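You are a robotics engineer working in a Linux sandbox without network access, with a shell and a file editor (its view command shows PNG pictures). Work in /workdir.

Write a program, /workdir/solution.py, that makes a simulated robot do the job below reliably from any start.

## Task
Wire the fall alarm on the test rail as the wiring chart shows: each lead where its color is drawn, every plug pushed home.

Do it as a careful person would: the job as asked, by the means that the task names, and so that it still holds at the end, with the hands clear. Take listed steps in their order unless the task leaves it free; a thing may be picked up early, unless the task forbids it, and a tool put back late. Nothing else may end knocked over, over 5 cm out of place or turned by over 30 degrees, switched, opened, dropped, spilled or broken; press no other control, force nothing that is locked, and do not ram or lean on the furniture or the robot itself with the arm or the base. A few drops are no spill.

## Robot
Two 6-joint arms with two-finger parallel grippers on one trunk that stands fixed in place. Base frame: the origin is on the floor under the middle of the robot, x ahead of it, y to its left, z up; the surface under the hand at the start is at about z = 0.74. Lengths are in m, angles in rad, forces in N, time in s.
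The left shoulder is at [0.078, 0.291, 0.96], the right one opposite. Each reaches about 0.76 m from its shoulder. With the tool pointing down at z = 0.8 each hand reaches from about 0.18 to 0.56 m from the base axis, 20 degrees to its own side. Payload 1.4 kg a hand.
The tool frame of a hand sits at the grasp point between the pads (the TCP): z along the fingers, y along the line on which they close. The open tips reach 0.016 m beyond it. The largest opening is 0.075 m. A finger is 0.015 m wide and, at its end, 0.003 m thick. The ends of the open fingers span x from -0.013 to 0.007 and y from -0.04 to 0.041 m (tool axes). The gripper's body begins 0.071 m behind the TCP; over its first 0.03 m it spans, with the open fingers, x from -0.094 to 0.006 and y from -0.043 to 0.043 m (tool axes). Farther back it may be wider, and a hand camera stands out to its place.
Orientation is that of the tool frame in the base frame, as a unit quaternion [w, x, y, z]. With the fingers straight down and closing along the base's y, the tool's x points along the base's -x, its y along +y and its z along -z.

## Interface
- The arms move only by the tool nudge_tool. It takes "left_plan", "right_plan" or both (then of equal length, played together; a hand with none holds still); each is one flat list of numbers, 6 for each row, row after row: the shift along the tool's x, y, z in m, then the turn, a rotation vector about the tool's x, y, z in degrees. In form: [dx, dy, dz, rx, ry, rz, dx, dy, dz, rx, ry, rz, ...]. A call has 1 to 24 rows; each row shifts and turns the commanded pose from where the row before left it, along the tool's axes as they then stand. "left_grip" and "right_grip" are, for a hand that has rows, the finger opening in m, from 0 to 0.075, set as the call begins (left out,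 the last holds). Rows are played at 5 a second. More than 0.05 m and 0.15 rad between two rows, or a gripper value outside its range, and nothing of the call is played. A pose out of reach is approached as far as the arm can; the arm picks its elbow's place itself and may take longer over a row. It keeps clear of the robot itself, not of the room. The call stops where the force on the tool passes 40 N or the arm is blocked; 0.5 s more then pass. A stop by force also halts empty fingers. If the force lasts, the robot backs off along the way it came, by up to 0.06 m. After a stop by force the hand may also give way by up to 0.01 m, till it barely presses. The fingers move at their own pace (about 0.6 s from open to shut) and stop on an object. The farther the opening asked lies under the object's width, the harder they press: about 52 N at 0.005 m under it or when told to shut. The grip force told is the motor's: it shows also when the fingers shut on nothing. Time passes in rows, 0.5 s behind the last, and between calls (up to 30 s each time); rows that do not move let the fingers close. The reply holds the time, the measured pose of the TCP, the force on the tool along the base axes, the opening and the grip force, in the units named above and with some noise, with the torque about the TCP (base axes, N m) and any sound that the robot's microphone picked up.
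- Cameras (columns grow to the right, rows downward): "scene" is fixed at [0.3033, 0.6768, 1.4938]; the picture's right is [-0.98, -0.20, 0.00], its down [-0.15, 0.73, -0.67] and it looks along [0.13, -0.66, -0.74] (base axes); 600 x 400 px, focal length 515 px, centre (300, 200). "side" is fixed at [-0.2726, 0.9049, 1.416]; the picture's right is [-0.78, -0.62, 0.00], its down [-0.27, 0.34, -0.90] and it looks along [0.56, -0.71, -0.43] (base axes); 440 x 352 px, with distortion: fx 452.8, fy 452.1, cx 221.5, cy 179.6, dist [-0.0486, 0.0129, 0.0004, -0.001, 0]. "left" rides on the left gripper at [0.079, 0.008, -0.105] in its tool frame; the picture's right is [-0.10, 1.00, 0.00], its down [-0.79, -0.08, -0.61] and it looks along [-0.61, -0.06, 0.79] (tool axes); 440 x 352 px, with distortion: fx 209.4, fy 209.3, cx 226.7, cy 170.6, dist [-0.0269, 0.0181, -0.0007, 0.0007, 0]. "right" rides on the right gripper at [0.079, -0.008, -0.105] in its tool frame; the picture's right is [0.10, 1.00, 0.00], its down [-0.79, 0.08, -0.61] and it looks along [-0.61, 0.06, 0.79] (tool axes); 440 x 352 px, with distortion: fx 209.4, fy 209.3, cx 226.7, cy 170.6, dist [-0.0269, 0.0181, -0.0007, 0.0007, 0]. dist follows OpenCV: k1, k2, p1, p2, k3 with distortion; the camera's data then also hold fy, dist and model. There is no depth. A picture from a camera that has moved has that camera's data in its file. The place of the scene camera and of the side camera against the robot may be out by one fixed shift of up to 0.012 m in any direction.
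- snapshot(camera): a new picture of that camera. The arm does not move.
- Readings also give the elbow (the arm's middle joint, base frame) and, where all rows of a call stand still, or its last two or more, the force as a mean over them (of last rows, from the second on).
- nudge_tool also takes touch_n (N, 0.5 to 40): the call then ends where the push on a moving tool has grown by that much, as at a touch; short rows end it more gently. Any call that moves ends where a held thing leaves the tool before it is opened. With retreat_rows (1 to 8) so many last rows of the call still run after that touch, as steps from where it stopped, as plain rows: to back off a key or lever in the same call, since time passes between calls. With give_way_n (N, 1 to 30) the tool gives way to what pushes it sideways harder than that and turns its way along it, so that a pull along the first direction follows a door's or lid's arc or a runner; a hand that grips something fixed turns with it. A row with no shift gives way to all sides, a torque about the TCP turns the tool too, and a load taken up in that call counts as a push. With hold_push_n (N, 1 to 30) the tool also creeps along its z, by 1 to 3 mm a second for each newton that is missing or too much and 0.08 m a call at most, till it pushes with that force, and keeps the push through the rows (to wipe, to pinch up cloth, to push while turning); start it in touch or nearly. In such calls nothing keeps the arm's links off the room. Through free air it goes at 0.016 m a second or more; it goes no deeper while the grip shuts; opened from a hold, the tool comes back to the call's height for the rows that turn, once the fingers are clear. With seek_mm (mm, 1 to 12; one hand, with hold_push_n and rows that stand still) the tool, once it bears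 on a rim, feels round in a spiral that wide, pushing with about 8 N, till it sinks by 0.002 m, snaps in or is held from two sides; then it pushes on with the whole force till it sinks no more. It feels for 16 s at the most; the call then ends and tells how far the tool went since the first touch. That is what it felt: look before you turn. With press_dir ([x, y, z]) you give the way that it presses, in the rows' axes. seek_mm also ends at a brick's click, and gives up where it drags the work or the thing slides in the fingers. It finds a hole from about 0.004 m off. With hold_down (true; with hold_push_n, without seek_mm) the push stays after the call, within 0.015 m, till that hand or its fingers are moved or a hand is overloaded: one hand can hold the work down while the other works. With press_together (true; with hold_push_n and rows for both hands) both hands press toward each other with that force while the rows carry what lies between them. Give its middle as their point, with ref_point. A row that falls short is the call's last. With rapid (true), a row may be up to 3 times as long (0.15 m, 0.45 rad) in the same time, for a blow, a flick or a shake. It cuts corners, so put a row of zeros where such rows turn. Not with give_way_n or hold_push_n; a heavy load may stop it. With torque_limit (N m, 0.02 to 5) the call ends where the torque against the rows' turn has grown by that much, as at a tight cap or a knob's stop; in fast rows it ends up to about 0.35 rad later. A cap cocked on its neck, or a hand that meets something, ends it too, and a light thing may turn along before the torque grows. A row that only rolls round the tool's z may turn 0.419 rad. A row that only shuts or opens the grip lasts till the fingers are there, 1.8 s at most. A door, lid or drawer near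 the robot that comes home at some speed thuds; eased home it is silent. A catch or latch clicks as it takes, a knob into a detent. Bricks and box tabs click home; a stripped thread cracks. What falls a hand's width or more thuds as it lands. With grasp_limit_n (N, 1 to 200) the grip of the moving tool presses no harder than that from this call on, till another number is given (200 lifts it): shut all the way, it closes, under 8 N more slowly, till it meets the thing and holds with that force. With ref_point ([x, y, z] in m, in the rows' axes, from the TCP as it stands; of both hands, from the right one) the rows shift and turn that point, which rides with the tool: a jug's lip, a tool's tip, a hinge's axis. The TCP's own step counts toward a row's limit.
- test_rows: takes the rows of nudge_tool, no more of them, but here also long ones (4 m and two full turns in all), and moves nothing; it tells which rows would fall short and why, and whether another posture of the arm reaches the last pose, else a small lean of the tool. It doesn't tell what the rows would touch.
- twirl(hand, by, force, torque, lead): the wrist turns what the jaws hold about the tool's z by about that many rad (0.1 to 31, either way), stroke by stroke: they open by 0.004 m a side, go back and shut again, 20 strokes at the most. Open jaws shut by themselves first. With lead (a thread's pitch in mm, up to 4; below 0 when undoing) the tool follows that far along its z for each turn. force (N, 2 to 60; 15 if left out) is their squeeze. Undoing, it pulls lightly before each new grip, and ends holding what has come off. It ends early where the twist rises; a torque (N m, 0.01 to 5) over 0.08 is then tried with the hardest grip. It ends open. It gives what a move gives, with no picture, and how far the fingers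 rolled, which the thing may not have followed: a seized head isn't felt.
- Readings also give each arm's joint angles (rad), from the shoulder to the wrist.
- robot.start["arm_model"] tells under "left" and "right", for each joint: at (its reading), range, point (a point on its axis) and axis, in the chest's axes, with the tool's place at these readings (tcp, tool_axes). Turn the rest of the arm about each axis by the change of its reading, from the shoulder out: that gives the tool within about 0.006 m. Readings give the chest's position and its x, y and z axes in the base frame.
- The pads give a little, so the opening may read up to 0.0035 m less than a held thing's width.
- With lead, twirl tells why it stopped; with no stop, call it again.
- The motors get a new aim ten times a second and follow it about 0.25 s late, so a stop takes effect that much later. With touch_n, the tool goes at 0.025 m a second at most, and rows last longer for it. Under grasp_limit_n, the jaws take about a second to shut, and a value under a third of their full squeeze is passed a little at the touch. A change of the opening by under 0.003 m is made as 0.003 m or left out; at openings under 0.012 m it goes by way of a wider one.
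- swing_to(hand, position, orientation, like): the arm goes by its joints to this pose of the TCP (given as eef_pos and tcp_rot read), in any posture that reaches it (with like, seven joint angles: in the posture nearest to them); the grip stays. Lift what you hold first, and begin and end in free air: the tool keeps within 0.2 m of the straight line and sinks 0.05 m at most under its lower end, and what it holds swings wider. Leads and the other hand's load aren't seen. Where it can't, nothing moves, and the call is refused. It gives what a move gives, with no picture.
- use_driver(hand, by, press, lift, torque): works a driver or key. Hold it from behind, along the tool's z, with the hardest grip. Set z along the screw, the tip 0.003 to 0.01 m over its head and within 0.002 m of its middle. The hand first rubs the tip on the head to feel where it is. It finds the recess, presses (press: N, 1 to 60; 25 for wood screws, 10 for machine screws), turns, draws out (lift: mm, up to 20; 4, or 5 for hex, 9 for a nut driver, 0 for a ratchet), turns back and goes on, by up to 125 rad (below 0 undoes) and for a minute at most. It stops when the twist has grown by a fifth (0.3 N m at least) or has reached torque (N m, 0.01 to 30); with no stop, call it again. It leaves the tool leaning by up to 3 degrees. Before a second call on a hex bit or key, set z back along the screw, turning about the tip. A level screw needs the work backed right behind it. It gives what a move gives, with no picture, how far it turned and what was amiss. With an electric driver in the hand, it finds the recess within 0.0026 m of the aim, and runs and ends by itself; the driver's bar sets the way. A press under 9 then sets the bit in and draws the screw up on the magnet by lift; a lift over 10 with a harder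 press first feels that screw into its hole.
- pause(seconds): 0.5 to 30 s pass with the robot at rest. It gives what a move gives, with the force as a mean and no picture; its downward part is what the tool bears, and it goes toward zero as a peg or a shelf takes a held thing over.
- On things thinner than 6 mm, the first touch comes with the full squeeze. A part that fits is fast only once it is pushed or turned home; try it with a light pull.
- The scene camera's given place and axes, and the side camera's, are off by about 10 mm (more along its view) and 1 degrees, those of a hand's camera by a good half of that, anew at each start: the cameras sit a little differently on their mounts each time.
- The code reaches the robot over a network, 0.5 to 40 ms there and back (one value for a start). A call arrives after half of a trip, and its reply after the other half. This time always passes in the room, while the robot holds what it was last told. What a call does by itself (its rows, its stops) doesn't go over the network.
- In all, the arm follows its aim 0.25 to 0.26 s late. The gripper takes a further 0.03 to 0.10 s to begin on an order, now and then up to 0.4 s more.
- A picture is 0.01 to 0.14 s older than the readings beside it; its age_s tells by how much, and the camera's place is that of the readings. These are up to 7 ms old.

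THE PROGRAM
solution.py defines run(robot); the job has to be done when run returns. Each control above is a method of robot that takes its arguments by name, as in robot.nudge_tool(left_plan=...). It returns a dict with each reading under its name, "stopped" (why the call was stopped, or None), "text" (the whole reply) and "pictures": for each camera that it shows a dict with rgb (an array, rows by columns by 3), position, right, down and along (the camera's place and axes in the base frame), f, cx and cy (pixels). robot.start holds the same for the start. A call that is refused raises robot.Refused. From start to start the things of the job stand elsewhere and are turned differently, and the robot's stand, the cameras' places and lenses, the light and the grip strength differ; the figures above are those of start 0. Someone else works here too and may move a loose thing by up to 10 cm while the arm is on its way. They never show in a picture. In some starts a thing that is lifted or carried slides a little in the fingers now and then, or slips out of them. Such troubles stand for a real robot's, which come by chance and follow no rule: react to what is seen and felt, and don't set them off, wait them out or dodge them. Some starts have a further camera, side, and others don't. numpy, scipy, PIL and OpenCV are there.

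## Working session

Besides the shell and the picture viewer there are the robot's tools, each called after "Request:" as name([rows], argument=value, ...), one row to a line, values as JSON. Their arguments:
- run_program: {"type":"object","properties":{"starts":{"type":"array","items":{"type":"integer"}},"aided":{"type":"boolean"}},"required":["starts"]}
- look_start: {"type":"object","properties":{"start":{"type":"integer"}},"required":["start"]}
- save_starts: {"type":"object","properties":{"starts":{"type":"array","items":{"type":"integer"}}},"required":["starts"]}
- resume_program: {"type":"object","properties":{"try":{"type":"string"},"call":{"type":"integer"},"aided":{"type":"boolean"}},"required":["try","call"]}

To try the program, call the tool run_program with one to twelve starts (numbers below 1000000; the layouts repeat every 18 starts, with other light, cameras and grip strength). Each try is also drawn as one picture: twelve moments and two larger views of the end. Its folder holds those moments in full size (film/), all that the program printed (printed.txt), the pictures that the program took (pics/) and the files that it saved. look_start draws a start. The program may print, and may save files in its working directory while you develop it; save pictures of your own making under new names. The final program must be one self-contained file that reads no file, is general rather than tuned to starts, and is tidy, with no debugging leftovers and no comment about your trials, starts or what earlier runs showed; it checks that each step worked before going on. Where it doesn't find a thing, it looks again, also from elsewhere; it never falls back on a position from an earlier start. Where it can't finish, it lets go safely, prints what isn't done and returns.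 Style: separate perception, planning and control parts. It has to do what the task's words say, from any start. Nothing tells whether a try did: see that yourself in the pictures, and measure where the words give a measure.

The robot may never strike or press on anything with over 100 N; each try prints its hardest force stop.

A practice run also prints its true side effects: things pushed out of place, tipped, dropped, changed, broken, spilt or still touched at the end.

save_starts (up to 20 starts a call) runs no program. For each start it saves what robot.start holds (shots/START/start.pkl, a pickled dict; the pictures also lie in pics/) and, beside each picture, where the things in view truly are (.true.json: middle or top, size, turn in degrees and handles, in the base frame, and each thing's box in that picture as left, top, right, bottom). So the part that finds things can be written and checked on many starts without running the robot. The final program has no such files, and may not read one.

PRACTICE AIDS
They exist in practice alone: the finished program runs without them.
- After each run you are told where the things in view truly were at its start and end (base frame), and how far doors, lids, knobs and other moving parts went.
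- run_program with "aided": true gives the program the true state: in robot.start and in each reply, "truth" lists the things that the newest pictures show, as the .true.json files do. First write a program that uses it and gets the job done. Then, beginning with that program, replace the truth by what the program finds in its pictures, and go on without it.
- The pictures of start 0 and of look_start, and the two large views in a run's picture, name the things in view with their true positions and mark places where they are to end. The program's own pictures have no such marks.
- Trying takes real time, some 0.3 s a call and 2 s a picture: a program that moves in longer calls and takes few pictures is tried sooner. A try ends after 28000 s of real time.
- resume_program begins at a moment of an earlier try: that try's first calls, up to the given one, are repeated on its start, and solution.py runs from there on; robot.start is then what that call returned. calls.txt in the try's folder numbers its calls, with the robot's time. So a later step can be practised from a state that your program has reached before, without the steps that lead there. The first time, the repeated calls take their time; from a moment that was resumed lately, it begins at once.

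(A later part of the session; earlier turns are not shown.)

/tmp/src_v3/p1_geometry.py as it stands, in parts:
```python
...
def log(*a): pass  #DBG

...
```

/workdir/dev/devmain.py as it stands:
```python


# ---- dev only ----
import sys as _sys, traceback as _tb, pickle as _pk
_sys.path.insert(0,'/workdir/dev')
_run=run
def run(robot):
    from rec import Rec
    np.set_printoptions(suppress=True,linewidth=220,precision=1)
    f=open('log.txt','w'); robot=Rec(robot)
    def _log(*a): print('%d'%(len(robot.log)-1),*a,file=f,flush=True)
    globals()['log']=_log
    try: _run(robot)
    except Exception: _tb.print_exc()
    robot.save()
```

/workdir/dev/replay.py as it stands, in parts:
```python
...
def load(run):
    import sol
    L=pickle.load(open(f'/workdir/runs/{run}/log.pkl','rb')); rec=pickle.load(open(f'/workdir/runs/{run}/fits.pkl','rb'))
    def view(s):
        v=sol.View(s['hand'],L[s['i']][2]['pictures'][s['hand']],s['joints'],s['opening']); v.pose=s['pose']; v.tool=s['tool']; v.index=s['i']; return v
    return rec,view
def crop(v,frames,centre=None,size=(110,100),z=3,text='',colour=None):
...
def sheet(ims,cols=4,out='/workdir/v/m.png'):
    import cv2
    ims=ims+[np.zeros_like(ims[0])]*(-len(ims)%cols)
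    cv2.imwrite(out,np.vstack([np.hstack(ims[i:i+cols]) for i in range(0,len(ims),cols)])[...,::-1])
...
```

```bash
cd /workdir; cat dev/summ.sh; dev/summ.sh 017_start27 | cut -c1-170 | tail -110
```

```text
#!/bin/bash
# summ.sh RUN: the main events of a run's log
grep -E "JOIN|PRESS|over|FAILURE|left [0-9] [N]|STOP|lay down|REV|heard t" /workdir/runs/$1/log.txt | cut -c1-125
83 JOIN red 6 [-55.5   1.9 -32. ] -62 t=162
86   over [-57.2   1.7 -32. ] -62 misfit 0.03 ('right', 40, 6, 0, 0.0)
98    tail cover 1.00 of 132
116 JOIN black 9 [ -96.  -237.1  -32. ] 83 t=225
118 FAILURE the plug is no longer where it was
118 JOIN black 9 [ -59.8 -205.   -32. ] -51 t=228
120   over [ -59.4 -205.1  -32. ] -50 misfit 0.03 ('right', 40, 12, 0, 0.0)
130    tail cover 1.00 of 132
148 JOIN red 8 [-76.6 -85.5 -32. ] -21 t=279
150   over [-76.8 -85.  -32. ] -21 misfit 0.04 ('right', 40, 0, 0, 0.0)
160    tail cover 0.99 of 40
162   lay down at [-140. -210.  -32.] 0.0
169 FAILURE the plug has moved in the fingers
169 JOIN red 8 [-139.5 -223.6  -32. ] 47 t=311
171   over [-139.6 -223.6  -32. ] 47 misfit 0.05 ('right', 40, 0, 0, 0.0)
183 FAILURE the fingers did not close flat on the plug
183 JOIN yellow 5 [-178.1 -222.2  -32. ] 24 t=332
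185   over [-178.1 -222.2  -32. ] 24 misfit 0.04 ('right', 40, 0, 0, 0.0)
196    tail cover 0.98 of 152
210    STOP right stopped in row 15 (right hand): the force on the tool passed its limit [-5.9 -2.3  4.1]
211    STOP right stopped in row 11 (right hand): the force on the tool passed its limit [-6.5 -3.3  5. ]
212    STOP right stopped in row 10 (right hand): the force on the tool passed its limit [-4.7 -0.7  5.6]
213    STOP right stopped in row 12 (right hand): the force on the tool passed its limit [-7.1 -3.4  3.8]
214    STOP right stopped in row 8 (right hand): the force on the tool passed its limit  [-9.4 -1.9  4.2]
215    STOP right stopped in row 8 (right hand): the arm was blocked (hand on something  [-2.1 -0.7  0.8]
216   left 5 NOT SNAPPED
219 PRESS 5 0.002
235 JOIN blue 2 [-188.5   73.8  -32. ] -65 t=422
238   over [-188.9   74.1  -32. ] -65 misfit 0.04 ('left', 40, 0, 0, 0.0)
248    tail cover 0.99 of 126
268 JOIN green 3 [-94.  209.2 -32. ] -73 t=482
270   over [-94.6 209.5 -32. ] -73 misfit 0.04 ('left', 40, 0, 0, 0.0)
279    tail cover 1.00 of 113
298 JOIN red 8 [-140.4 -196.9  -32. ] 54 t=536
301   over [-143.8 -185.7  -32. ] 46 misfit 0.07 ('right', 40, 0, 0, 0.0)
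311 FAILURE the fingers did not close flat on the plug
311 JOIN red 8 [-140.3 -178.5  -32. ] 31 t=557
313   over [-143.6 -187.1  -32. ] 47 misfit 0.05 ('right', 0, 0, 0, 0.034)
326 FAILURE the fingers have missed the plug
326 JOIN yellow 4 [-234.   -66.2  -32. ] 83 t=579
328   over [-235.9  -65.3  -32. ] 84 misfit 0.03 ('right', 40, 0, 0, 0.0)
337    tail cover 0.99 of 144
357 JOIN blue 0 [-233.7   52.6  -32. ] -81 t=635
360   over [-233.6   52.5  -32. ] -82 misfit 0.04 ('left', 40, 0, 0, 0.0)
369    tail cover 1.00 of 126
386 JOIN red 8 [-172.4  -54.5  -31.9] -130 t=694
388   over [-171.5  -49.5  -31.9] -127 misfit 0.18 ('left', 20, 0, 0, 0.0)
398 FAILURE the fingers are held up
398 JOIN red 8 [-184.1  -57.2  -31.9] -110 t=714
401   over [-184.   -57.1  -31.9] -110 misfit 0.13 ('left', 20, 0, 0, 0.034)
412 FAILURE the fingers are held up
412 JOIN red 8 [-182.3  -57.7  -31.9] -124 t=738
415   over [-172.   -46.7  -31.9] -125 misfit 0.17 ('left', 20, 6, 0, 0.034)
418 FAILURE the plug does not lie as it seemed to
418 JOIN red 8 [-155.2  -26.5  -31.9] 66 t=751
422   over [-155.2  -26.5  -31.9] 66 misfit 0.18 ('right', 40, 0, 0, 0.0)
424 FAILURE the plug does not lie as it seemed to
424 JOIN red 8 [-163.2  -25.8  -31.9] 48 t=769
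427   over [-163.2  -25.8  -31.9] 48 misfit 0.15 ('right', 0, 0, 0, 0.034)
439 FAILURE the fingers have missed the plug
439 JOIN red 8 [-155.   -52.5  -31.9] -91 t=799
442   over [-155.   -52.5  -31.9] -91 misfit 0.09 ('right', 0, -12, 0, 0.034)
445 FAILURE the plug does not lie as it seemed to
445 JOIN red 8 [-158.1  -56.5  -31.9] -82 t=817
447   over [-154.3  -50.7  -31.9] -89 misfit 0.12 ('left', 40, -12, 0, 0.034)
459 FAILURE the fingers have missed the plug
459 JOIN red 8 [-161.5  -65.9  -31.9] -80 t=843
461   over [-161.4  -65.9  -31.9] -80 misfit 0.12 ('left', 20, 6, 0, 0.034)
463 FAILURE the plug does not lie as it seemed to
463 JOIN red 8 [-152.1  -47.5  -31.9] -91 t=853
465   over [-151.7  -48.6  -31.9] -91 misfit 0.15 ('right', 0, -6, 0, 0.034)
468 FAILURE the plug does not lie as it seemed to
468 JOIN red 8 [-156.5  -51.5  -31.9] -85 t=866
470   over [-154.   -50.1  -31.9] -91 misfit 0.13 ('right', 0, 6, 180, 0.034)
481 FAILURE the fingers are held up
481 JOIN red 8 [-157.8  -48.8  -31.9] 111 t=889
483   over [-151.5  -47.5  -31.9] -91 misfit 0.12 ('left', 20, 17, 0, 0.034)
495 FAILURE the fingers have missed the plug
495 JOIN red 8 [-154.4  -46.3  -31.9] 68 t=915
498   over [-152.6  -46.3  -31.9] -92 misfit 0.12 ('left', 40, 17, 0, 0.034)
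501 FAILURE the plug does not lie as it seemed to
501 JOIN red 8 [-160.3  -75.1  -31.9] 122 t=933
504   over [-152.3  -46.4  -31.9] -91 misfit 0.12 ('right', 0, -12, 0, 0.034)
506 FAILURE the plug does not lie as it seemed to
506 JOIN red 8 [-155.3  -50.1  -31.9] -86 t=948
509   over [-151.2  -44.4  -31.9] -92 misfit 0.14 ('left', 40, 0, 0, 0.034)
521 FAILURE the fingers have missed the plug
521 JOIN red 8 [-162.9  -78.3  -31.9] 125 t=975
524   over [-151.9  -46.7  -31.9] -92 misfit 0.14 ('left', 40, 0, 0, 0.034)
536 FAILURE the fingers have missed the plug
538 JOIN red 8 [-150.2  -47.9  -31.9] -99 t=1009
540   over [-151.1  -45.8  -31.9] -91 misfit 0.14 ('left', 40, 6, 0, 0.034)
542 FAILURE the plug does not lie as it seemed to
542 JOIN red 8 [-152.3  -40.7  -31.9] 67 t=1018
545   over [-152.4  -47.3  -31.9] -93 misfit 0.11 ('left', 20, 17, 0, 0.034)
555 FAILURE the fingers are held up
555 JOIN red 8 [-152.5  -40.8  -31.9] 73 t=1044
558   over [-152.1  -47.   -31.9] -93 misfit 0.11 ('right', 20, -12, 180, 0.0)
569   lay down at [-170.    -0.   -31.9] -29.999999999999996
576 JOIN red 8 [-157.2   -2.2  -31.9] -20 t=1083
579   over [-151.5   -4.4  -31.9] -24 misfit 0.08 ('right', 40, -12, 0, 0.0)
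589    tail cover 0.99 of 137
607   lay down at [-140.  -330.   -31.9] 0.0
614 FAILURE the plug has moved in the fingers
614 JOIN red 8 [-111.  -315.1  -31.9] -12 t=1147
616   over [-116.6 -315.   -31.9] 171 misfit 0.10 ('right', 20, 0, 180, 0.0)
628   lay down at [-110.  -390.   -31.9] -90.0
636 JOIN red 8 [-119.9 -357.1  -31.9] 84 t=1182
638   over [-117.8 -357.8  -31.9] 83 misfit 0.03 ('right', 40, 0, 0, 0.0)
649    tail cover 1.00 of 145
```

```bash
cd /workdir; cat dev/replay.py; cat dev/resume.py; cat dev/mkexp.sh; cat /tmp/e2.py
```

```text
"""replay a logged run through its own solution.py; gives the fits made (kept in runs/X/fits.pkl)"""
import sys,pickle,types,numpy as np
sys.path.insert(0,'/workdir/dev')
def replay(run):
    L=pickle.load(open(f'/workdir/runs/{run}/log.pkl','rb'))
    src=open(f'/workdir/runs/{run}/solution.py').read().split('# ---- dev only')[0]
    m=types.ModuleType('old'); sys.modules['old']=m; exec(src,m.__dict__)
    class R:
        start=L[0][2]; Refused=RuntimeError; i=0
        def __getattr__(s,name):
            def f(**kw):
                R.i+=1; assert L[R.i][0]==name,(R.i,name); return L[R.i][2]
            return f
    rec=[]
    def snap(v): return dict(hand=v.hand,i=v.index,joints=v.joints,opening=v.opening,pose=v.pose.copy(),tool=v.tool.copy(),marks=len(v.marks))
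    pic=m.Arm.picture
    def picture(s): v=pic(s); v.index=R.i; return v
    m.Arm.picture=picture
    def hook(cls,name,f):
        old=getattr(cls,name)
        def g(s,*a,**k): return f(old,s,*a,**k)
        setattr(cls,name,g)
    ctx={}
    def join(old,s,plug,socket,*a): ctx.update(join=R.i,socket=socket,colour=plug.colour,target=plug.pose.copy()); return old(s,plug,socket,*a)
    hook(m.Job,'join',join)
    def look(old,s,*a,**k):
        v=old(s,*a,**k); held=s.held
        rec.append(dict(kind='look',view=snap(v),held=None if held is None else held.pose.copy(),rail=s.calibration.rail(),seated=dict(s.bench.seated),lying=[(p.colour,p.pose.copy()) for p in s.bench.lying],**ctx)); return v
    hook(m.Worker,'look',look)
    if hasattr(m,'fit_edges'):
        fe=m.fit_edges
        def fit_edges(views,plug,*a,**k):
            p=fe(views,plug,*a,**k); rec[-1].setdefault('fits',[]).append((plug.pose.copy(),p.pose.copy(),p.misfit,[snap(v) for v in views])); return p
        m.fit_edges=fit_edges
    try: m.run(R())
    except (IndexError,AssertionError) as e: print('replay ended',R.i,repr(e))
    pickle.dump(rec,open(f'/workdir/runs/{run}/fits.pkl','wb'))
def load(run):
    import sol
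    L=pickle.load(open(f'/workdir/runs/{run}/log.pkl','rb')); rec=pickle.load(open(f'/workdir/runs/{run}/fits.pkl','rb'))
    def view(s):
        v=sol.View(s['hand'],L[s['i']][2]['pictures'][s['hand']],s['joints'],s['opening']); v.pose=s['pose']; v.tool=s['tool']; v.index=s['i']; return v
    return rec,view
def crop(v,frames,centre=None,size=(110,100),z=3,text='',colour=None):
    import sol,cv2
    c=v.project(frames[0][:3,3]) if centre is None else centre
    o=np.round(c-np.array(size)/2).astype(int); M=np.array([[z,0,-o[0]*z+(z-1)/2],[0,z,-o[1]*z+(z-1)/2]],float)
    im=cv2.warpAffine(np.clip(v.rgb,0,255).astype(np.uint8),M,(size[0]*z,size[1]*z),flags=cv2.INTER_CUBIC)
    for F,col in zip(frames,((255,0,255),(0,255,255),(255,255,255))):
        for part in sol.plug_parts()[:1]+([sol.pin_part(colour)] if colour else []):
            px=v.project(sol.place(F,part))@M[:,:2].T+M[:,2]
            cv2.polylines(im,[cv2.convexHull(np.round(px*8).astype(np.int32))],True,col,1,cv2.LINE_AA,3)
    im=np.ascontiguousarray(im[::-1,::-1]); cv2.putText(im,text,(2,12),0,0.45,(255,255,255),1); return im
def sheet(ims,cols=4,out='/workdir/v/m.png'):
    import cv2
    ims=ims+[np.zeros_like(ims[0])]*(-len(ims)%cols)
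    cv2.imwrite(out,np.vstack([np.hstack(ims[i:i+cols]) for i in range(0,len(ims),cols)])[...,::-1])
if __name__=='__main__':
    for r in sys.argv[1:]: replay(r)
"""dev only: python3 dev/resume.py RUN CALL..: caches the program's state after these calls; restore() rebuilds a Job from it"""
import sys,pickle,types,copy,numpy as np
def plain(p): return None if p is None else dict(vars(p))
def capture(run,calls):
    L=pickle.load(open(f'/workdir/runs/{run}/log.pkl','rb'))
    src=open(f'/workdir/runs/{run}/solution.py').read().split('# ---- dev only')[0]
    m=types.ModuleType('old'); sys.modules['old']=m; exec(src,m.__dict__); jobs=[]
    init=m.Job.__init__
    def hook(s,r): init(s,r); jobs.append(s)
    m.Job.__init__=hook
    class Stop(BaseException): pass
    class R:
        start=L[0][2]; Refused=RuntimeError; i=0; done=False
        def __getattr__(s,name):
            def f(**kw):
                if R.done: raise Stop
                if R.i in calls:
                    j=jobs[0]; c=j.calibration
                    st=dict(start=L[0][2],cal={k:getattr(c,k) for k in ('state','covariance','mount','read_mount','last_joints')},
                        lying=[plain(p) for p in j.bench.lying],seated=j.bench.seated,wiring=j.wiring,parked=j.parked,
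                        arms={h:dict(held=plain(w.held),side=w.arm.side,commanded=w.arm.commanded) for h,w in j.workers.items()})
                    pickle.dump(st,open(f'/workdir/runs/{run}/state{R.i}.pkl','wb'))
                    if R.i==max(calls): R.done=True; raise Stop
                R.i+=1; assert L[R.i][0]==name,(R.i,name); return L[R.i][2]
            return f
    try: m.run(R())
    except Stop: pass
def restore(g,robot,run,call):
    st=pickle.load(open(f'/workdir/runs/{run}/state{call}.pkl','rb')); now=robot.start; robot.start=st['start']
    job=g['Job'](robot); robot.start=now; vars(job.calibration).update(st['cal'])
    def plug(d): return d and g['Plug'](**{k:v for k,v in d.items() if k in g['Plug'].__dataclass_fields__})
    job.bench.lying=[plug(d) for d in st['lying']]; job.bench.seated=st['seated']; job.wiring=st['wiring']; job.parked=st['parked']
    for h,w in job.workers.items():
        a=st['arms'][h]; w.held=plug(a['held']); w.arm.read(now); w.arm.side=a['side']; w.arm.commanded=a['commanded']
    return job
if __name__=='__main__': capture(sys.argv[1],[int(a) for a in sys.argv[2:]])
#!/bin/bash
# mkexp.sh FILE: solution.py = sol + FILE (which redefines run) + dev logging
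cd /workdir; cat src/p*.py > dev/sol.py; (cat dev/sol.py; echo; echo "import sys; sys.path.insert(0,'/workdir/dev'); from resume import restore"; cat $1; cat dev/devmain.py) > solution.py; python3 -m py_compile solution.py
def run(robot):
    job=restore(globals(),robot,'014_start2',134); w=job.workers['left']
    w.travel(hand_pose([0.40,0.0,0.88],yaw=-90,tilt=50),WIDE_OPEN); robot.snapshot(camera='left')
    w.travel(hand_pose([0.27,-0.02,0.88],yaw=-60,tilt=50),WIDE_OPEN); robot.snapshot(camera='left')
    robot.snapshot(camera='scene')
```

```bash
cd /workdir; sed -n '/^148 JOIN/,/^235 JOIN/p' runs/017_start27/log.txt | cut -c1-150
```

```text
148 JOIN red 8 [-76.6 -85.5 -32. ] -21 t=279
150    look right 13 [-0.   0.6 -0.4  0.   0.1 -0.1]
150   over [-76.8 -85.  -32. ] -21 misfit 0.04 ('right', 40, 0, 0, 0.0)
152    look right 7 [ 0.1 -1.1  0.6  0.2 -0.1  0.2]
152    free [  0.   -3.3   2.4 -32.5 -16.  -12. ] misfit 0.20
152    seen [-3.6 -2.3  2.1  0.   0.  -9.8] misfit 0.21
152    lying [ -1.9  -0.1   0.   -2.2   0.1 -13.5] misfit 0.76
154    look right 7 [-1.  -0.  -0.3 -0.2 -0.1  0. ]
154    lying [-0.6 -0.6  0.2 -2.6 -0.7 -9. ] misfit 0.67
154    correct [ 8.1 -0.1  6.6  6.4 -0.3  6.5]
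157    look right 0 [ 0.3  0.1 -0.1 -0.   0.  -0.1]
157    lying [ 2.8 -0.4 -2.5 -4.2 -1.4 -9.3] misfit 0.70
157    hand off [-0.3  3.7  0.9]
158    closed 0.0141 [ 0.4 -0.  15.7]
160    look right 9 [ 1.5  1.6  0.   0.1  0.1 -0.2]
160    held [ 1.5 -0.2 -1.6  0.4  0.5  0. ] misfit 0.32 width 0.0140
160    tail cover 0.99 of 40
162    look right 6 [-0.8  0.5 -0.6 -0.5 -0.   0. ]
162    held [ -0.2   0.3  -0.9   0.4 -18.1   0.2] misfit 0.57 width 0.0140
162   lay down at [-140. -210.  -32.] 0.0
164    look right 4 [-0.5 -1.8  0.2  0.4 -0.1  0.3]
164    held [ 4.7 -0.3  1.3 -0.8  0.1 -0.1] misfit 0.52 width 0.0140
169    look right 6 [ 0.1 -1.   0.4  0.2  0.1 -0. ]
169 FAILURE the plug has moved in the fingers
169 JOIN red 8 [-139.5 -223.6  -32. ] 47 t=311
171    look right 7 [ 0.4  1.4 -0.2 -0.1 -0.  -0.2]
171   over [-139.6 -223.6  -32. ] 47 misfit 0.05 ('right', 40, 0, 0, 0.0)
173    look right 5 [-0.6 -0.7 -0.1  0.  -0.  -0.1]
173    free [ -3.7   4.2   6.9  38.2  11.3 -17. ] misfit 0.12
173    seen [ -3.7   4.2   6.9  38.2  11.3 -17. ] misfit 0.12
173    lying [-0.2  0.3 -0.   1.5  0.1  1.5] misfit 0.16
175    look right 3 [ 0.5 -0.7 -0.3  0.1 -0.   0.3]
175    lying [ 2.3 -0.2 -1.1 -0.2 -1.4  0.1] misfit 0.22
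175    correct [ 2.6  2.8  7.   0.4 -0.   1.3]
178    look right 0 [-0.1  0.4  0.1 -0.1  0.  -0.1]
178    lying [ 2.  -0.2 -1.1 -1.9 -1.4 -0.4] misfit 0.26
178    hand off [2.1 1.8 1.4]
180    closed 0.0195 [ 2.9 -0.  12.9]
183    look right 5 [ 0.1  0.7  0.2 -0.   0.2 -0.2]
183 FAILURE the fingers did not close flat on the plug
183 JOIN yellow 5 [-178.1 -222.2  -32. ] 24 t=332
185    look right 7 [ 0.2 -0.8 -0.2  0.  -0.2  0.2]
185   over [-178.1 -222.2  -32. ] 24 misfit 0.04 ('right', 40, 0, 0, 0.0)
187    look right 12 [-0.9  0.7  0.3  0.1 -0.1 -0.3]
187    free [ 4.9  1.2 -3.9  1.8 -0.8 -0.3] misfit 0.15
187    seen [ 0.3  0.4 -0.4  0.   0.  -0.1] misfit 0.16
187    lying [-0.8  0.7  0.   2.5  2.4  1.9] misfit 0.54
189    look right 7 [-0.1 -0.   0.  -0.   0.  -0. ]
189    lying [ 5.6  0.9 -3.5  1.7 -1.   1.3] misfit 0.50
189    correct [ 1.3  0.3  7.5  0.3 -3.1  0.4]
192    look right 8 [-0.7  0.3 -0.1 -0.1 -0.2 -0. ]
192    lying [ 4.   0.9 -1.7  1.2 -1.3  1.5] misfit 0.53
192    hand off [ 2.8 -0.9  2.9]
194    closed 0.0141 [ 5.5  0.  13.1]
196    look right 13 [ 1.1 -0.3  0.  -0.   0.3 -0. ]
196    held [-0.4 -0.3  1.1 -0.2 -1.5 -0.1] misfit 0.30 width 0.0141
196    tail cover 0.98 of 152
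198    look right 10 [-0.4 -0.3 -0.2 -0.  -0.1  0.1]
198    held [ 1.6 -0.1 -0.5 -0.3 -0.5  0.3] misfit 0.10 width 0.0141
200    at -28 [-26.5   2.4   3.    0.3  -0.7   0.1]
201    look right 6 [ 0.5  1.2 -1.1 -0.  -0.1 -0.1]
201    held [ 1.8  0.2 -0.6  0.2 -0.7 -0. ] misfit 0.16 width 0.0141
202    at -0.019 [-22.8  -0.3   0.2   3.3   0.3   0.5] [-1.5 -0.7  0.5]
203    at -0.012 [-13.4   1.1   0.3   3.4  -0.2   0.4] [-2.2 -1.1  0.6]
204    look right 4 [ 0.2  0.3  0.4 -0.   0.1  0. ]
204    held [ 0.3  0.  -0.1 -0.1 -0.5 -0.1] misfit 0.13 width 0.0141
205    at -0.007 [-11.1  -0.3  -0.2   3.4  -0.6   0.1] [-2.  -1.2  0.5]
206    at -0.004 [-3.2  0.3  2.   2.8 -0.1  0.1] [-2.4 -1.3  0.4]
207    at -0.003 [-4.2 -0.1 -0.3  2.6  0.2  0.1] [-2.  -0.8  0.4]
208    at 0.008 [ 5.8  0.3 -1.5  2.4  0.  -0. ] [-3.2 -1.2  0.2]
209    push 8 3 [21.   2.1  0.9  0.  -1.1 -0.3] [0.7 1.  2.2]
210    STOP right stopped in row 15 (right hand): the force on the tool passed its limit [-5.9 -2.3  4.1]
210    push 20 6 [33.4 -1.1  1.  -0.  -1.9 -1. ] [-5.9 -2.3  4.1]
211    STOP right stopped in row 11 (right hand): the force on the tool passed its limit [-6.5 -3.3  5. ]
211    push 20 10 [33.4 -1.1  0.9 -0.1 -1.7 -0.6] [-6.5 -3.3  5. ]
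212    STOP right stopped in row 10 (right hand): the force on the tool passed its limit [-4.7 -0.7  5.6]
212    push 20 15 [33.2 -0.9  0.8 -0.  -1.7 -0.6] [-4.7 -0.7  5.6]
213    STOP right stopped in row 12 (right hand): the force on the tool passed its limit [-7.1 -3.4  3.8]
213    push 20 10 [33.4 -1.2  1.1  0.  -1.7 -0.6] [-7.1 -3.4  3.8]
214    STOP right stopped in row 8 (right hand): the force on the tool passed its limit  [-9.4 -1.9  4.2]
214    push 27 12 [33.9 -1.3  1.5  0.1 -1.9 -0.6] [-9.4 -1.9  4.2]
215    STOP right stopped in row 8 (right hand): the arm was blocked (hand on something  [-2.1 -0.7  0.8]
215    push 33 14 [33.9 -1.2  1.8  0.2 -2.1 -0.6] [-2.1 -0.7  0.8]
216   left 5 NOT SNAPPED
219    look right 4 [ 0.2 -2.   0.7  0.4  0.   0.2]
219    seated? gap 2.0 fill 0.92 range 0.31
219    socket 5 0.002
219 PRESS 5 0.002
221    look right 4 [-0.4 -0.2  0.2 -0.  -0.   0. ]
221    lying [ 0.1  0.2  0.  -0.8  1.4  0.7] misfit 0.06
223    look right 0 [-0.   0.3 -0.1 -0.1  0.  -0. ]
223    lying [ 0.1 -0.8 -0.3  0.9  1.2  1.7] misfit 0.43
223    correct [ 6.  -3.1  8.8 -0.3  0.6 -0.8]
226    look right 0 [-0.   0.2 -0.  -0.1  0.  -0. ]
226    lying [ 5.3 -1.  -2.9  0.1 -0.2  1.6] misfit 0.37
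226    hand off [-3.3  2.1  4.7]
228    closed 0.0143 [-1.8 -0.  17.5]
229    push 8 3 [33.1 -1.3 -2.8 -0.   0.6  0.1] [-2.2 -0.   3.1]
230    heard snap
230    push 20 6 [35.3 -1.8 -2.7 -0.  -0.2 -0.1] [-2.3  0.2  3. ]
231    push 17 6 [35.5 -2.2 -2.6 -0.1  0.1 -0.2] [-3.1  0.2  4. ]
232   left 5 snapped
235    look right 0 [-0.   0.2 -0.  -0.1  0.  -0. ]
235    seated? gap -1.0 fill 0.91 range 0.35
235    socket 5 -0.001
235 JOIN blue 2 [-188.5   73.8  -32. ] -65 t=422
```

```bash
cd /workdir; cat > /tmp/s1.py <<'E'
import sys; sys.path.insert(0,'/workdir/dev')
from replay import *
run=sys.argv[1]; want=[int(a) for a in sys.argv[2].split(',')]; size=eval(sys.argv[3]) if len(sys.argv)>3 else (130,110); z=int(sys.argv[4]) if len(sys.argv)>4 else 3
rec,view=load(run)
ims=[]
for r in rec:
    i=r['view']['i']
    if i in want:
        v=view(r['view'])
        if r.get('fits'): F=[r['fits'][-1][1]]
        else: F=[r['target']]
        ims.append(crop(v,F,size=size,z=z,text=str(i),colour=r['colour']))
sheet(ims,cols=int(sys.argv[5]) if len(sys.argv)>5 else 4)
E
python3 - <<'E'
import pickle
rec=pickle.load(open('/workdir/runs/017_start27/fits.pkl','rb'))
print([r['view']['i'] for r in rec if 148<=r['view']['i']<=420])
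E
```

```text
[148, 150, 152, 154, 157, 160, 162, 164, 169, 171, 173, 175, 178, 183, 185, 187, 189, 192, 196, 198, 201, 204, 219, 221, 223, 226, 235, 238, 240, 242, 245, 248, 250, 253, 256, 268, 270, 272, 274, 276, 279, 281, 284, 287, 298, 301, 303, 305, 307, 311, 313, 315, 317, 321, 326, 328, 330, 332, 334, 337, 339, 342, 345, 357, 360, 362, 364, 366, 369, 371, 374, 377, 386, 388, 391, 393, 395, 398, 401, 404, 406, 409, 412, 415, 418]
```

```bash
cd /workdir; python3 /tmp/s1.py 017_start27 150,152,154,157,160,162,164,169,171,173,175,178 "(130,110)" 3
```

```text
(no output)
```

View /workdir/v/m.png

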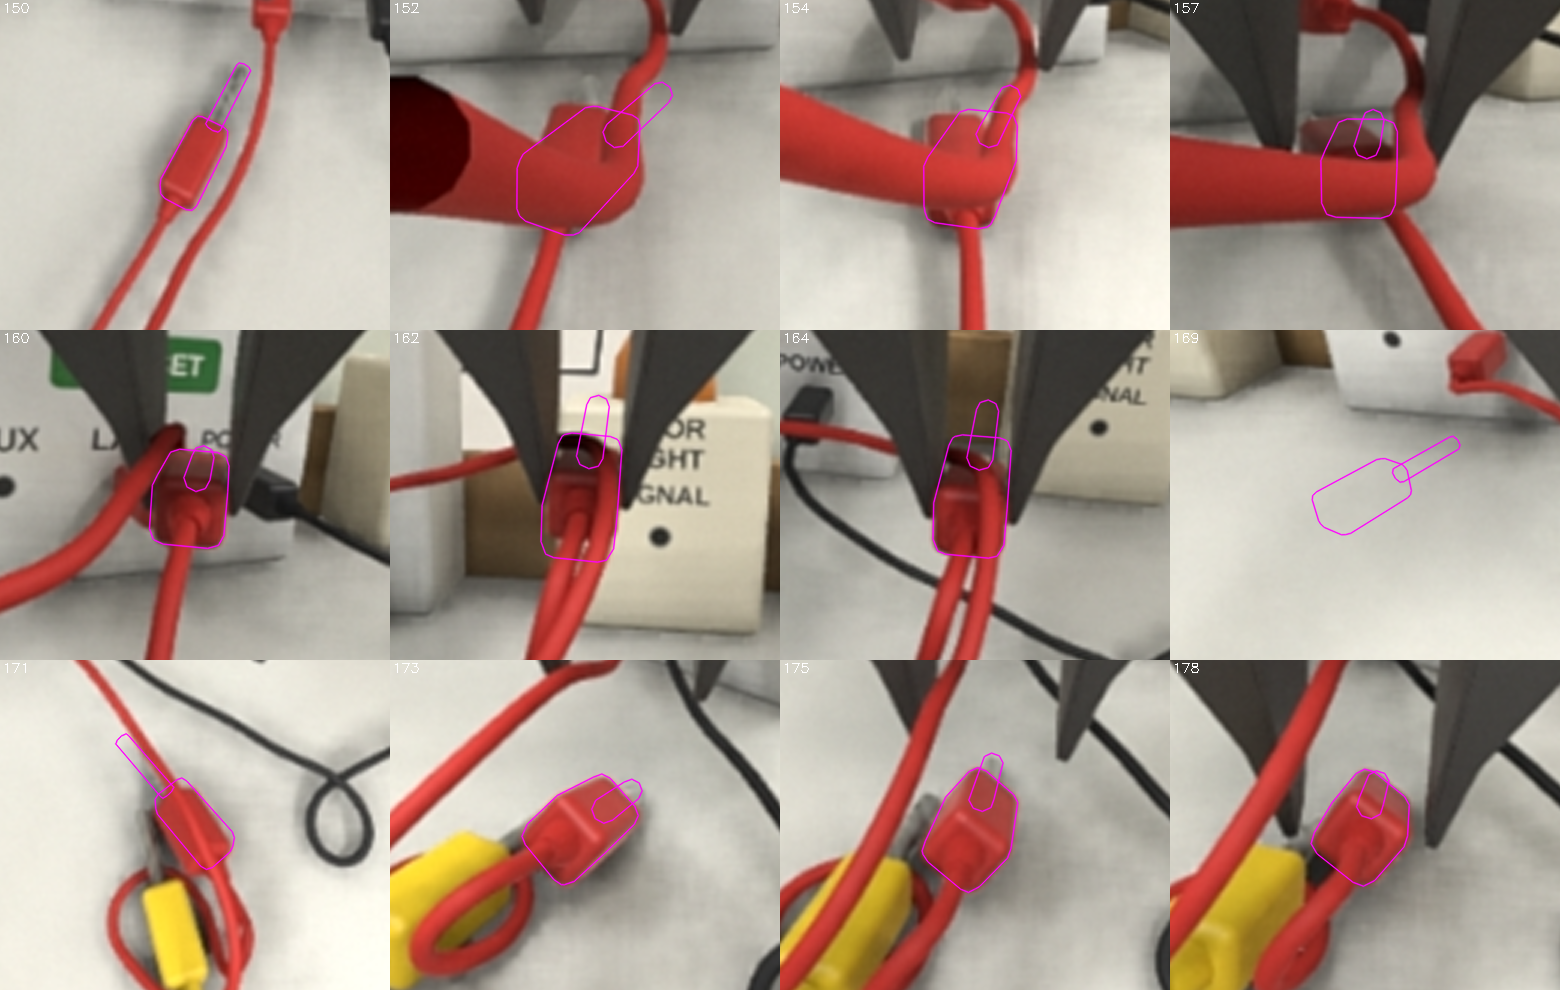

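```bash
cd /workdir; python3 /tmp/s1.py 017_start27 301,305,313,321,388,391,401,415,427,442,470,524 "(130,110)" 3
```

```text
(no output)
```

View /workdir/v/m.png

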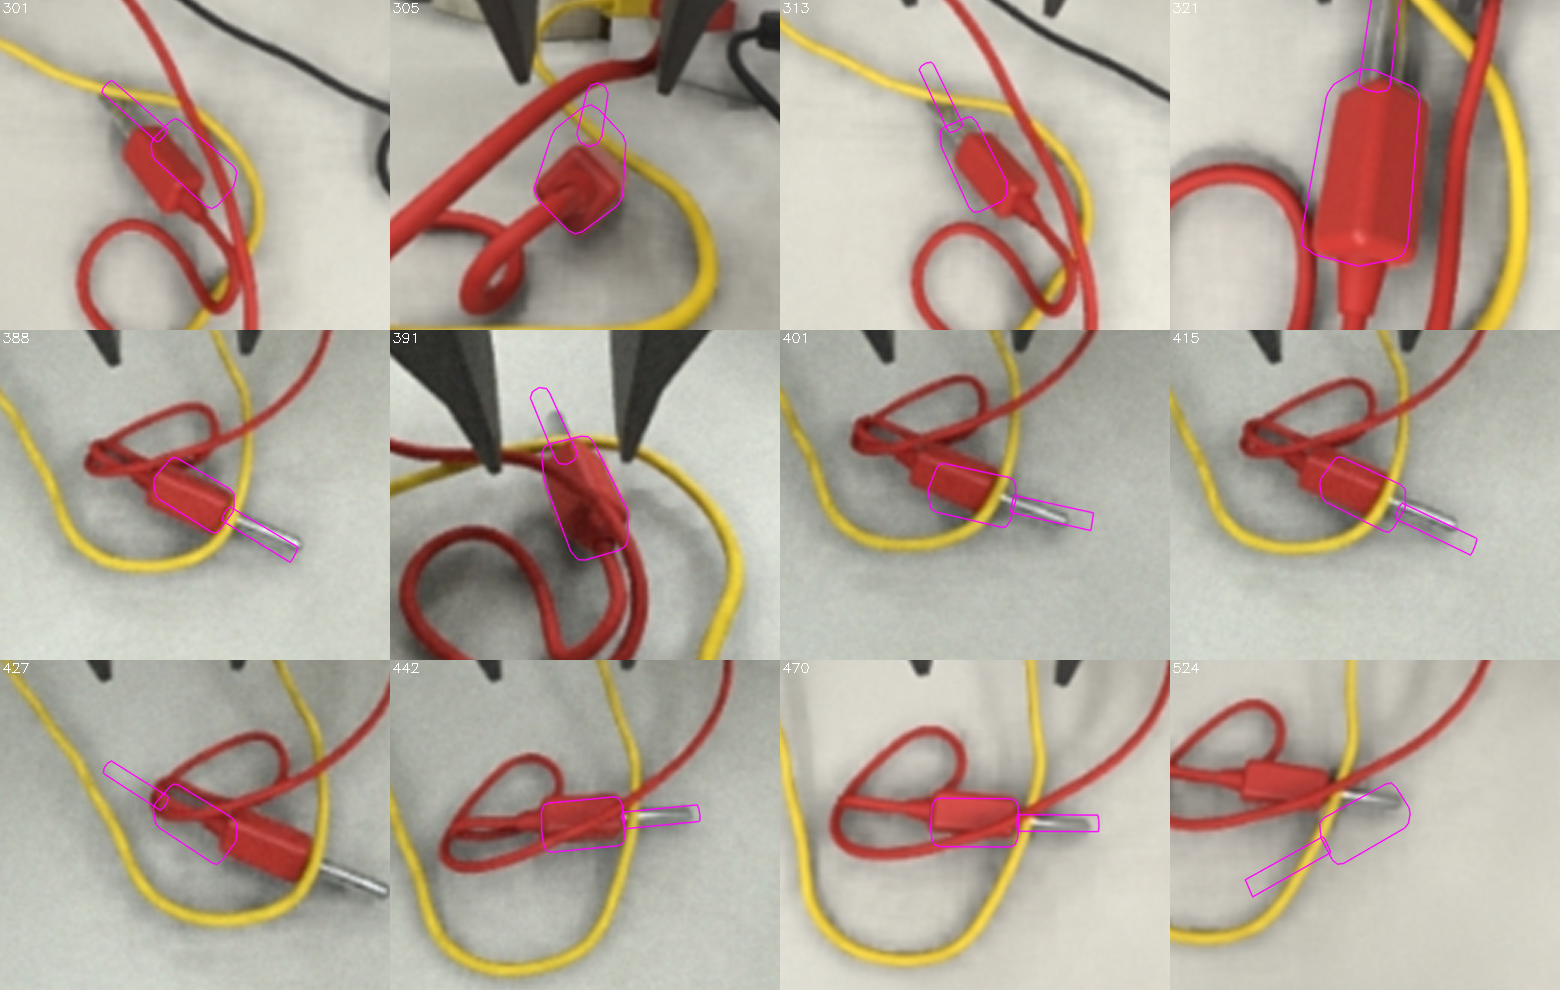

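```bash
cd /workdir; python3 - <<'E'
import pickle
L=pickle.load(open('runs/017_start27/log.pkl','rb'))
for i in (209,210,211,214,215,230):
    print(i, L[i][2]['text'][:900].replace('\n',' | '))
    print()
E
grep -h "   held" runs/017_*/log.txt runs/014_*/log.txt runs/010_*/log.txt | sed 's/[][]/ /g' | awk '{p=$7<0?-$7:$7; z=$5<0?-$5:$5; x=$3<0?-$3:$3; if(p>4||z>2.5||x>4) print}' | head -50; grep -h "   held" runs/017_*/log.txt | wc -l
```

```text
209 clock: 373.2 | left_eef_pos: [0.2719, 0.4148, 0.9989] | left_tcp_rot: [-0.021, -0.026, 0.999, -0.014] | left_wrist_force: [0.0, 0.2, -0.3] | left_mean force: [-0.14, 0.0, -0.1] | left_moment: [0.01, 0.01, 0.03] | left_grip_width: 0.027 | left_grasp_force: 0.0 | left_joint angles: [-0.433, 0.082, 0.0, 1.674, 1.436, 1.564, -0.382] | left_elbow: [0.0978, 0.3169, 1.2231] | right_eef_pos: [0.5034, -0.0872, 0.7939] | right_tcp_rot: [0.336, 0.004, 0.942, 0.012] | right_wrist_force: [-0.1, 0.1, 2.5] | right_mean force: [0.65, 0.96, 2.17] | right_moment: [-0.02, -0.16, 0.03] | right_grip_width: 0.014 | right_grasp_force: 55.9 | right_joint angles: [0.511, 0.675, 0.0, 1.801, 0.038, 1.868, 0.422] | right_elbow: [0.221, -0.209, 1.1659] | right joints allow a turn about the tool's z of: [1.571, -2.443] | chest position: [-0.0003, 0.0002, 0.96] | chest axes: [[1.0, 0.0, 0.0001], [0.0, 1.0, 0.0], [-0.0001, 0.0, 1.0]]

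210 clock: 376.6 | left_eef_pos: [0.2721, 0.415, 0.9989] | left_tcp_rot: [-0.022, -0.026, 0.999, -0.013] | left_wrist_force: [-0.6, 0.0, 0.1] | left_moment: [0.0, -0.04, -0.01] | left_grip_width: 0.027 | left_grasp_force: 0.0 | left_joint angles: [-0.433, 0.082, 0.0, 1.674, 1.436, 1.564, -0.382] | left_elbow: [0.0978, 0.3169, 1.2231] | right_eef_pos: [0.5157, -0.0898, 0.7933] | right_tcp_rot: [0.343, 0.009, 0.939, 0.01] | right_wrist_force: [-5.9, -2.3, 4.1] | right_moment: [0.66, -1.01, 0.25] | right_grip_width: 0.014 | right_grasp_force: 55.7 | right_joint angles: [0.497, 0.702, 0.0, 1.765, 0.033, 1.873, 0.415] | right_elbow: [0.227, -0.2089, 1.162] | right joints allow a turn about the tool's z of: [1.571, -2.443] | chest position: [-0.0004, 0.0001, 0.96] | chest axes: [[1.0, 0.0, 0.0003], [0.0, 1.0, 0.0001], [-0.0003, -0.0001, 1.0]] | stops so far: 1, the hardest at 40 N | stopped in row 15 (right hand): the force on the tool pa

211 clock: 379.3 | left_eef_pos: [0.2721, 0.4151, 0.9989] | left_tcp_rot: [-0.022, -0.026, 0.999, -0.013] | left_wrist_force: [-0.3, -0.1, 0.6] | left_moment: [0.0, 0.02, -0.01] | left_grip_width: 0.027 | left_grasp_force: 0.0 | left_joint angles: [-0.435, 0.082, 0.0, 1.674, 1.435, 1.564, -0.382] | left_elbow: [0.0978, 0.3169, 1.2231] | right_eef_pos: [0.5158, -0.0902, 0.7934] | right_tcp_rot: [0.341, 0.006, 0.94, 0.01] | right_wrist_force: [-6.5, -3.3, 5.0] | right_moment: [0.71, -1.15, 0.27] | right_grip_width: 0.014 | right_grasp_force: 55.9 | right_joint angles: [0.496, 0.702, 0.0, 1.763, 0.037, 1.868, 0.408] | right_elbow: [0.2279, -0.2101, 1.1619] | right joints allow a turn about the tool's z of: [1.571, -2.443] | chest position: [-0.0004, 0.0001, 0.96] | chest axes: [[1.0, 0.0, 0.0003], [0.0, 1.0, 0.0001], [-0.0003, -0.0001, 1.0]] |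 stops so far: 2, the hardest at 40 N | stopped in row 11 (right hand): the force on the tool 

214 clock: 386.6 | left_eef_pos: [0.2721, 0.4151, 0.9989] | left_tcp_rot: [-0.022, -0.026, 0.999, -0.013] | left_wrist_force: [-0.7, 0.0, 0.3] | left_moment: [0.01, 0.04, 0.03] | left_grip_width: 0.027 | left_grasp_force: 0.0 | left_joint angles: [-0.435, 0.082, 0.0, 1.674, 1.436, 1.564, -0.382] | left_elbow: [0.0978, 0.3169, 1.2231] | right_eef_pos: [0.5163, -0.0904, 0.7938] | right_tcp_rot: [0.342, 0.007, 0.94, 0.011] | right_wrist_force: [-9.4, -1.9, 4.2] | right_moment: [0.54, -1.75, 0.33] | right_grip_width: 0.014 | right_grasp_force: 56.1 | right_joint angles: [0.494, 0.7, 0.0, 1.765, 0.033, 1.866, 0.408] | right_elbow: [0.228, -0.21, 1.1621] | right joints allow a turn about the tool's z of: [1.571, -2.443] | chest position: [-0.0004, 0.0001, 0.96] | chest axes: [[1.0, 0.0, 0.0004], [0.0, 1.0, 0.0001], [-0.0004, -0.0001, 1.0]] | stops so far: 5, the hardest at 51 N | stopped in row 8 (right hand): the force on the tool passed

215 clock: 388.7 | left_eef_pos: [0.2721, 0.4151, 0.9989] | left_tcp_rot: [-0.022, -0.026, 0.999, -0.013] | left_wrist_force: [-0.4, 0.0, -0.8] | left_moment: [0.0, 0.02, 0.03] | left_grip_width: 0.027 | left_grasp_force: 0.1 | left_joint angles: [-0.435, 0.082, 0.0, 1.674, 1.436, 1.564, -0.382] | left_elbow: [0.0978, 0.3169, 1.2231] | right_eef_pos: [0.5162, -0.0903, 0.7939] | right_tcp_rot: [0.345, 0.007, 0.939, 0.013] | right_wrist_force: [-2.1, -0.7, 0.8] | right_moment: [0.0, -0.06, 0.0] | right_grip_width: 0.014 | right_grasp_force: 55.9 | right_joint angles: [0.494, 0.698, 0.0, 1.772, 0.023, 1.866, 0.408] | right_elbow: [0.227, -0.2099, 1.162] | right joints allow a turn about the tool's z of: [1.571, -2.443] | chest position: [-0.0001, 0.0001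, 0.96] | chest axes: [[1.0, -0.0001, 0.0001], [0.0001, 1.0, 0.0], [-0.0001, 0.0, 1.0]] | stops so far: 6, the hardest at 51 N | stopped in row 8 (right hand): the arm was blocked (hand 

230 clock: 412.9 | left_eef_pos: [0.272, 0.4152, 0.9989] | left_tcp_rot: [-0.022, -0.026, 0.999, -0.013] | left_wrist_force: [-0.3, 0.2, 0.4] | left_mean force: [-0.28, 0.23, 0.3] | left_moment: [-0.01, 0.01, 0.01] | left_grip_width: 0.027 | left_grasp_force: 0.1 | left_joint angles: [-0.435, 0.082, 0.0, 1.674, 1.436, 1.564, -0.382] | left_elbow: [0.098, 0.3179, 1.2229] | right_eef_pos: [0.5119, -0.0897, 0.7903] | right_tcp_rot: [0.337, -0.002, 0.941, 0.009] | right_wrist_force: [-0.2, 1.1, 2.2] | right_mean force: [-2.32, 0.2, 3.04] | right_moment: [0.05, -0.1, -0.03] | right_grip_width: 0.0141 | right_grasp_force: 56.6 | right_joint angles: [0.499, 0.702, 0.0, 1.773, 0.033, 1.862, 0.398] | right_elbow: [0.2269, -0.209, 1.1619] | right joints allow a turn about the tool's z of: [1.571, -2.443] | chest position: [-0.0003, 0.0002, 0.96] | chest axes: [[1.0, 0.0, 0.0001], [0.0, 1.0, 0.0], [-0.0001, 0.0, 1.0]] | heard: snap | stops so far:

284    held   6.8  0.2 -3.4 -1.1  1.6 -0.2  misfit 0.10 width 0.0141
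286    held   0.1 -0.1 -1.4  0.8  6.8  0.2  misfit 0.13 width 0.0141
398    held   -0.2   0.1   0.5   0.1 -13.    0.1  misfit 0.71 width 0.0141
401    held   0.7 -0.3 -0.5  0.1 10.1 -0.   misfit 0.17 width 0.0141
430    held   1.7  0.1 -2.6 -0.5 -0.4  0.9  misfit 0.46 width 0.0050
448    held   7.3  0.3  3.1 -0.2  2.1  0.   misfit 0.16 width 0.0141
182    held   4.8 -0.1  0.2 -0.1  1.1 -0.   misfit 0.20 width 0.0141
278    held  -1.8 -0.1  4.9  0.2 -0.7 -0.1  misfit 0.32 width 0.0141
362    held  -0.5  0.4 -5.8 -0.2 -2.  -0.2  misfit 0.28 width 0.0139
417    held   2.6  0.  -2.2  0.4 -7.9  0.   misfit 0.11 width 0.0139
419    held   2.8 -0.2 -3.9 -0.5  8.5 -0.3  misfit 0.08 width 0.0139
162    held   -0.2   0.3  -0.9   0.4 -18.1   0.2  misfit 0.57 width 0.0140
164    held   4.7 -0.3  1.3 -0.8  0.1 -0.1  misfit 0.52 width 0.0140
569    held  -7.   0.1  5.6 -0.4 -0.6 -0.1  misfit 0.51 width 0.0146
571    held   5.7  0.5 -4.4  0.5  0.1  0.   misfit 0.34 width 0.0147
589    held   2.1 -0.1  5.1 -0.  -1.2 -0.   misfit 0.33 width 0.0141
607    held  -1.  -0.   1.8  0.4 -7.1  0.2  misfit 0.26 width 0.0141
628    held  -4.5 -0.2  1.6 -0.2 -0.  -0.1  misfit 0.85 width 0.0141
77    held   1.5  0.3  1.1 -0.4 10.1 -0.1  misfit 0.18 width 0.0140
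200    held   5.9  0.4 -0.1 -0.   2.9 -0.1  misfit 0.11 width 0.0143
232    held  -1.3  0.2  5.5  0.  -0.8  0.   misfit 0.18 width 0.0140
234    held   1.7 -0.1 -2.5 -0.2  6.8 -0.   misfit 0.23 width 0.0143
85    held   0.3  0.1  3.3  0.2 -1.1 -0.2  misfit 0.08 width 0.0141
35    held   0.8 -0.4  3.2 -0.3 -0.5  0.1  misfit 0.18 width 0.0143
56    held  -3.4 -0.6  5.  -0.1  0.7  0.3  misfit 0.12 width 0.0143
268    held   3.8 -0.5  5.8  0.1  1.2  0.1  misfit 0.32 width 0.0143
425    held  -3.1  0.2  5.2 -0.2  0.6 -0.1  misfit 0.21 width 0.0143
283
```

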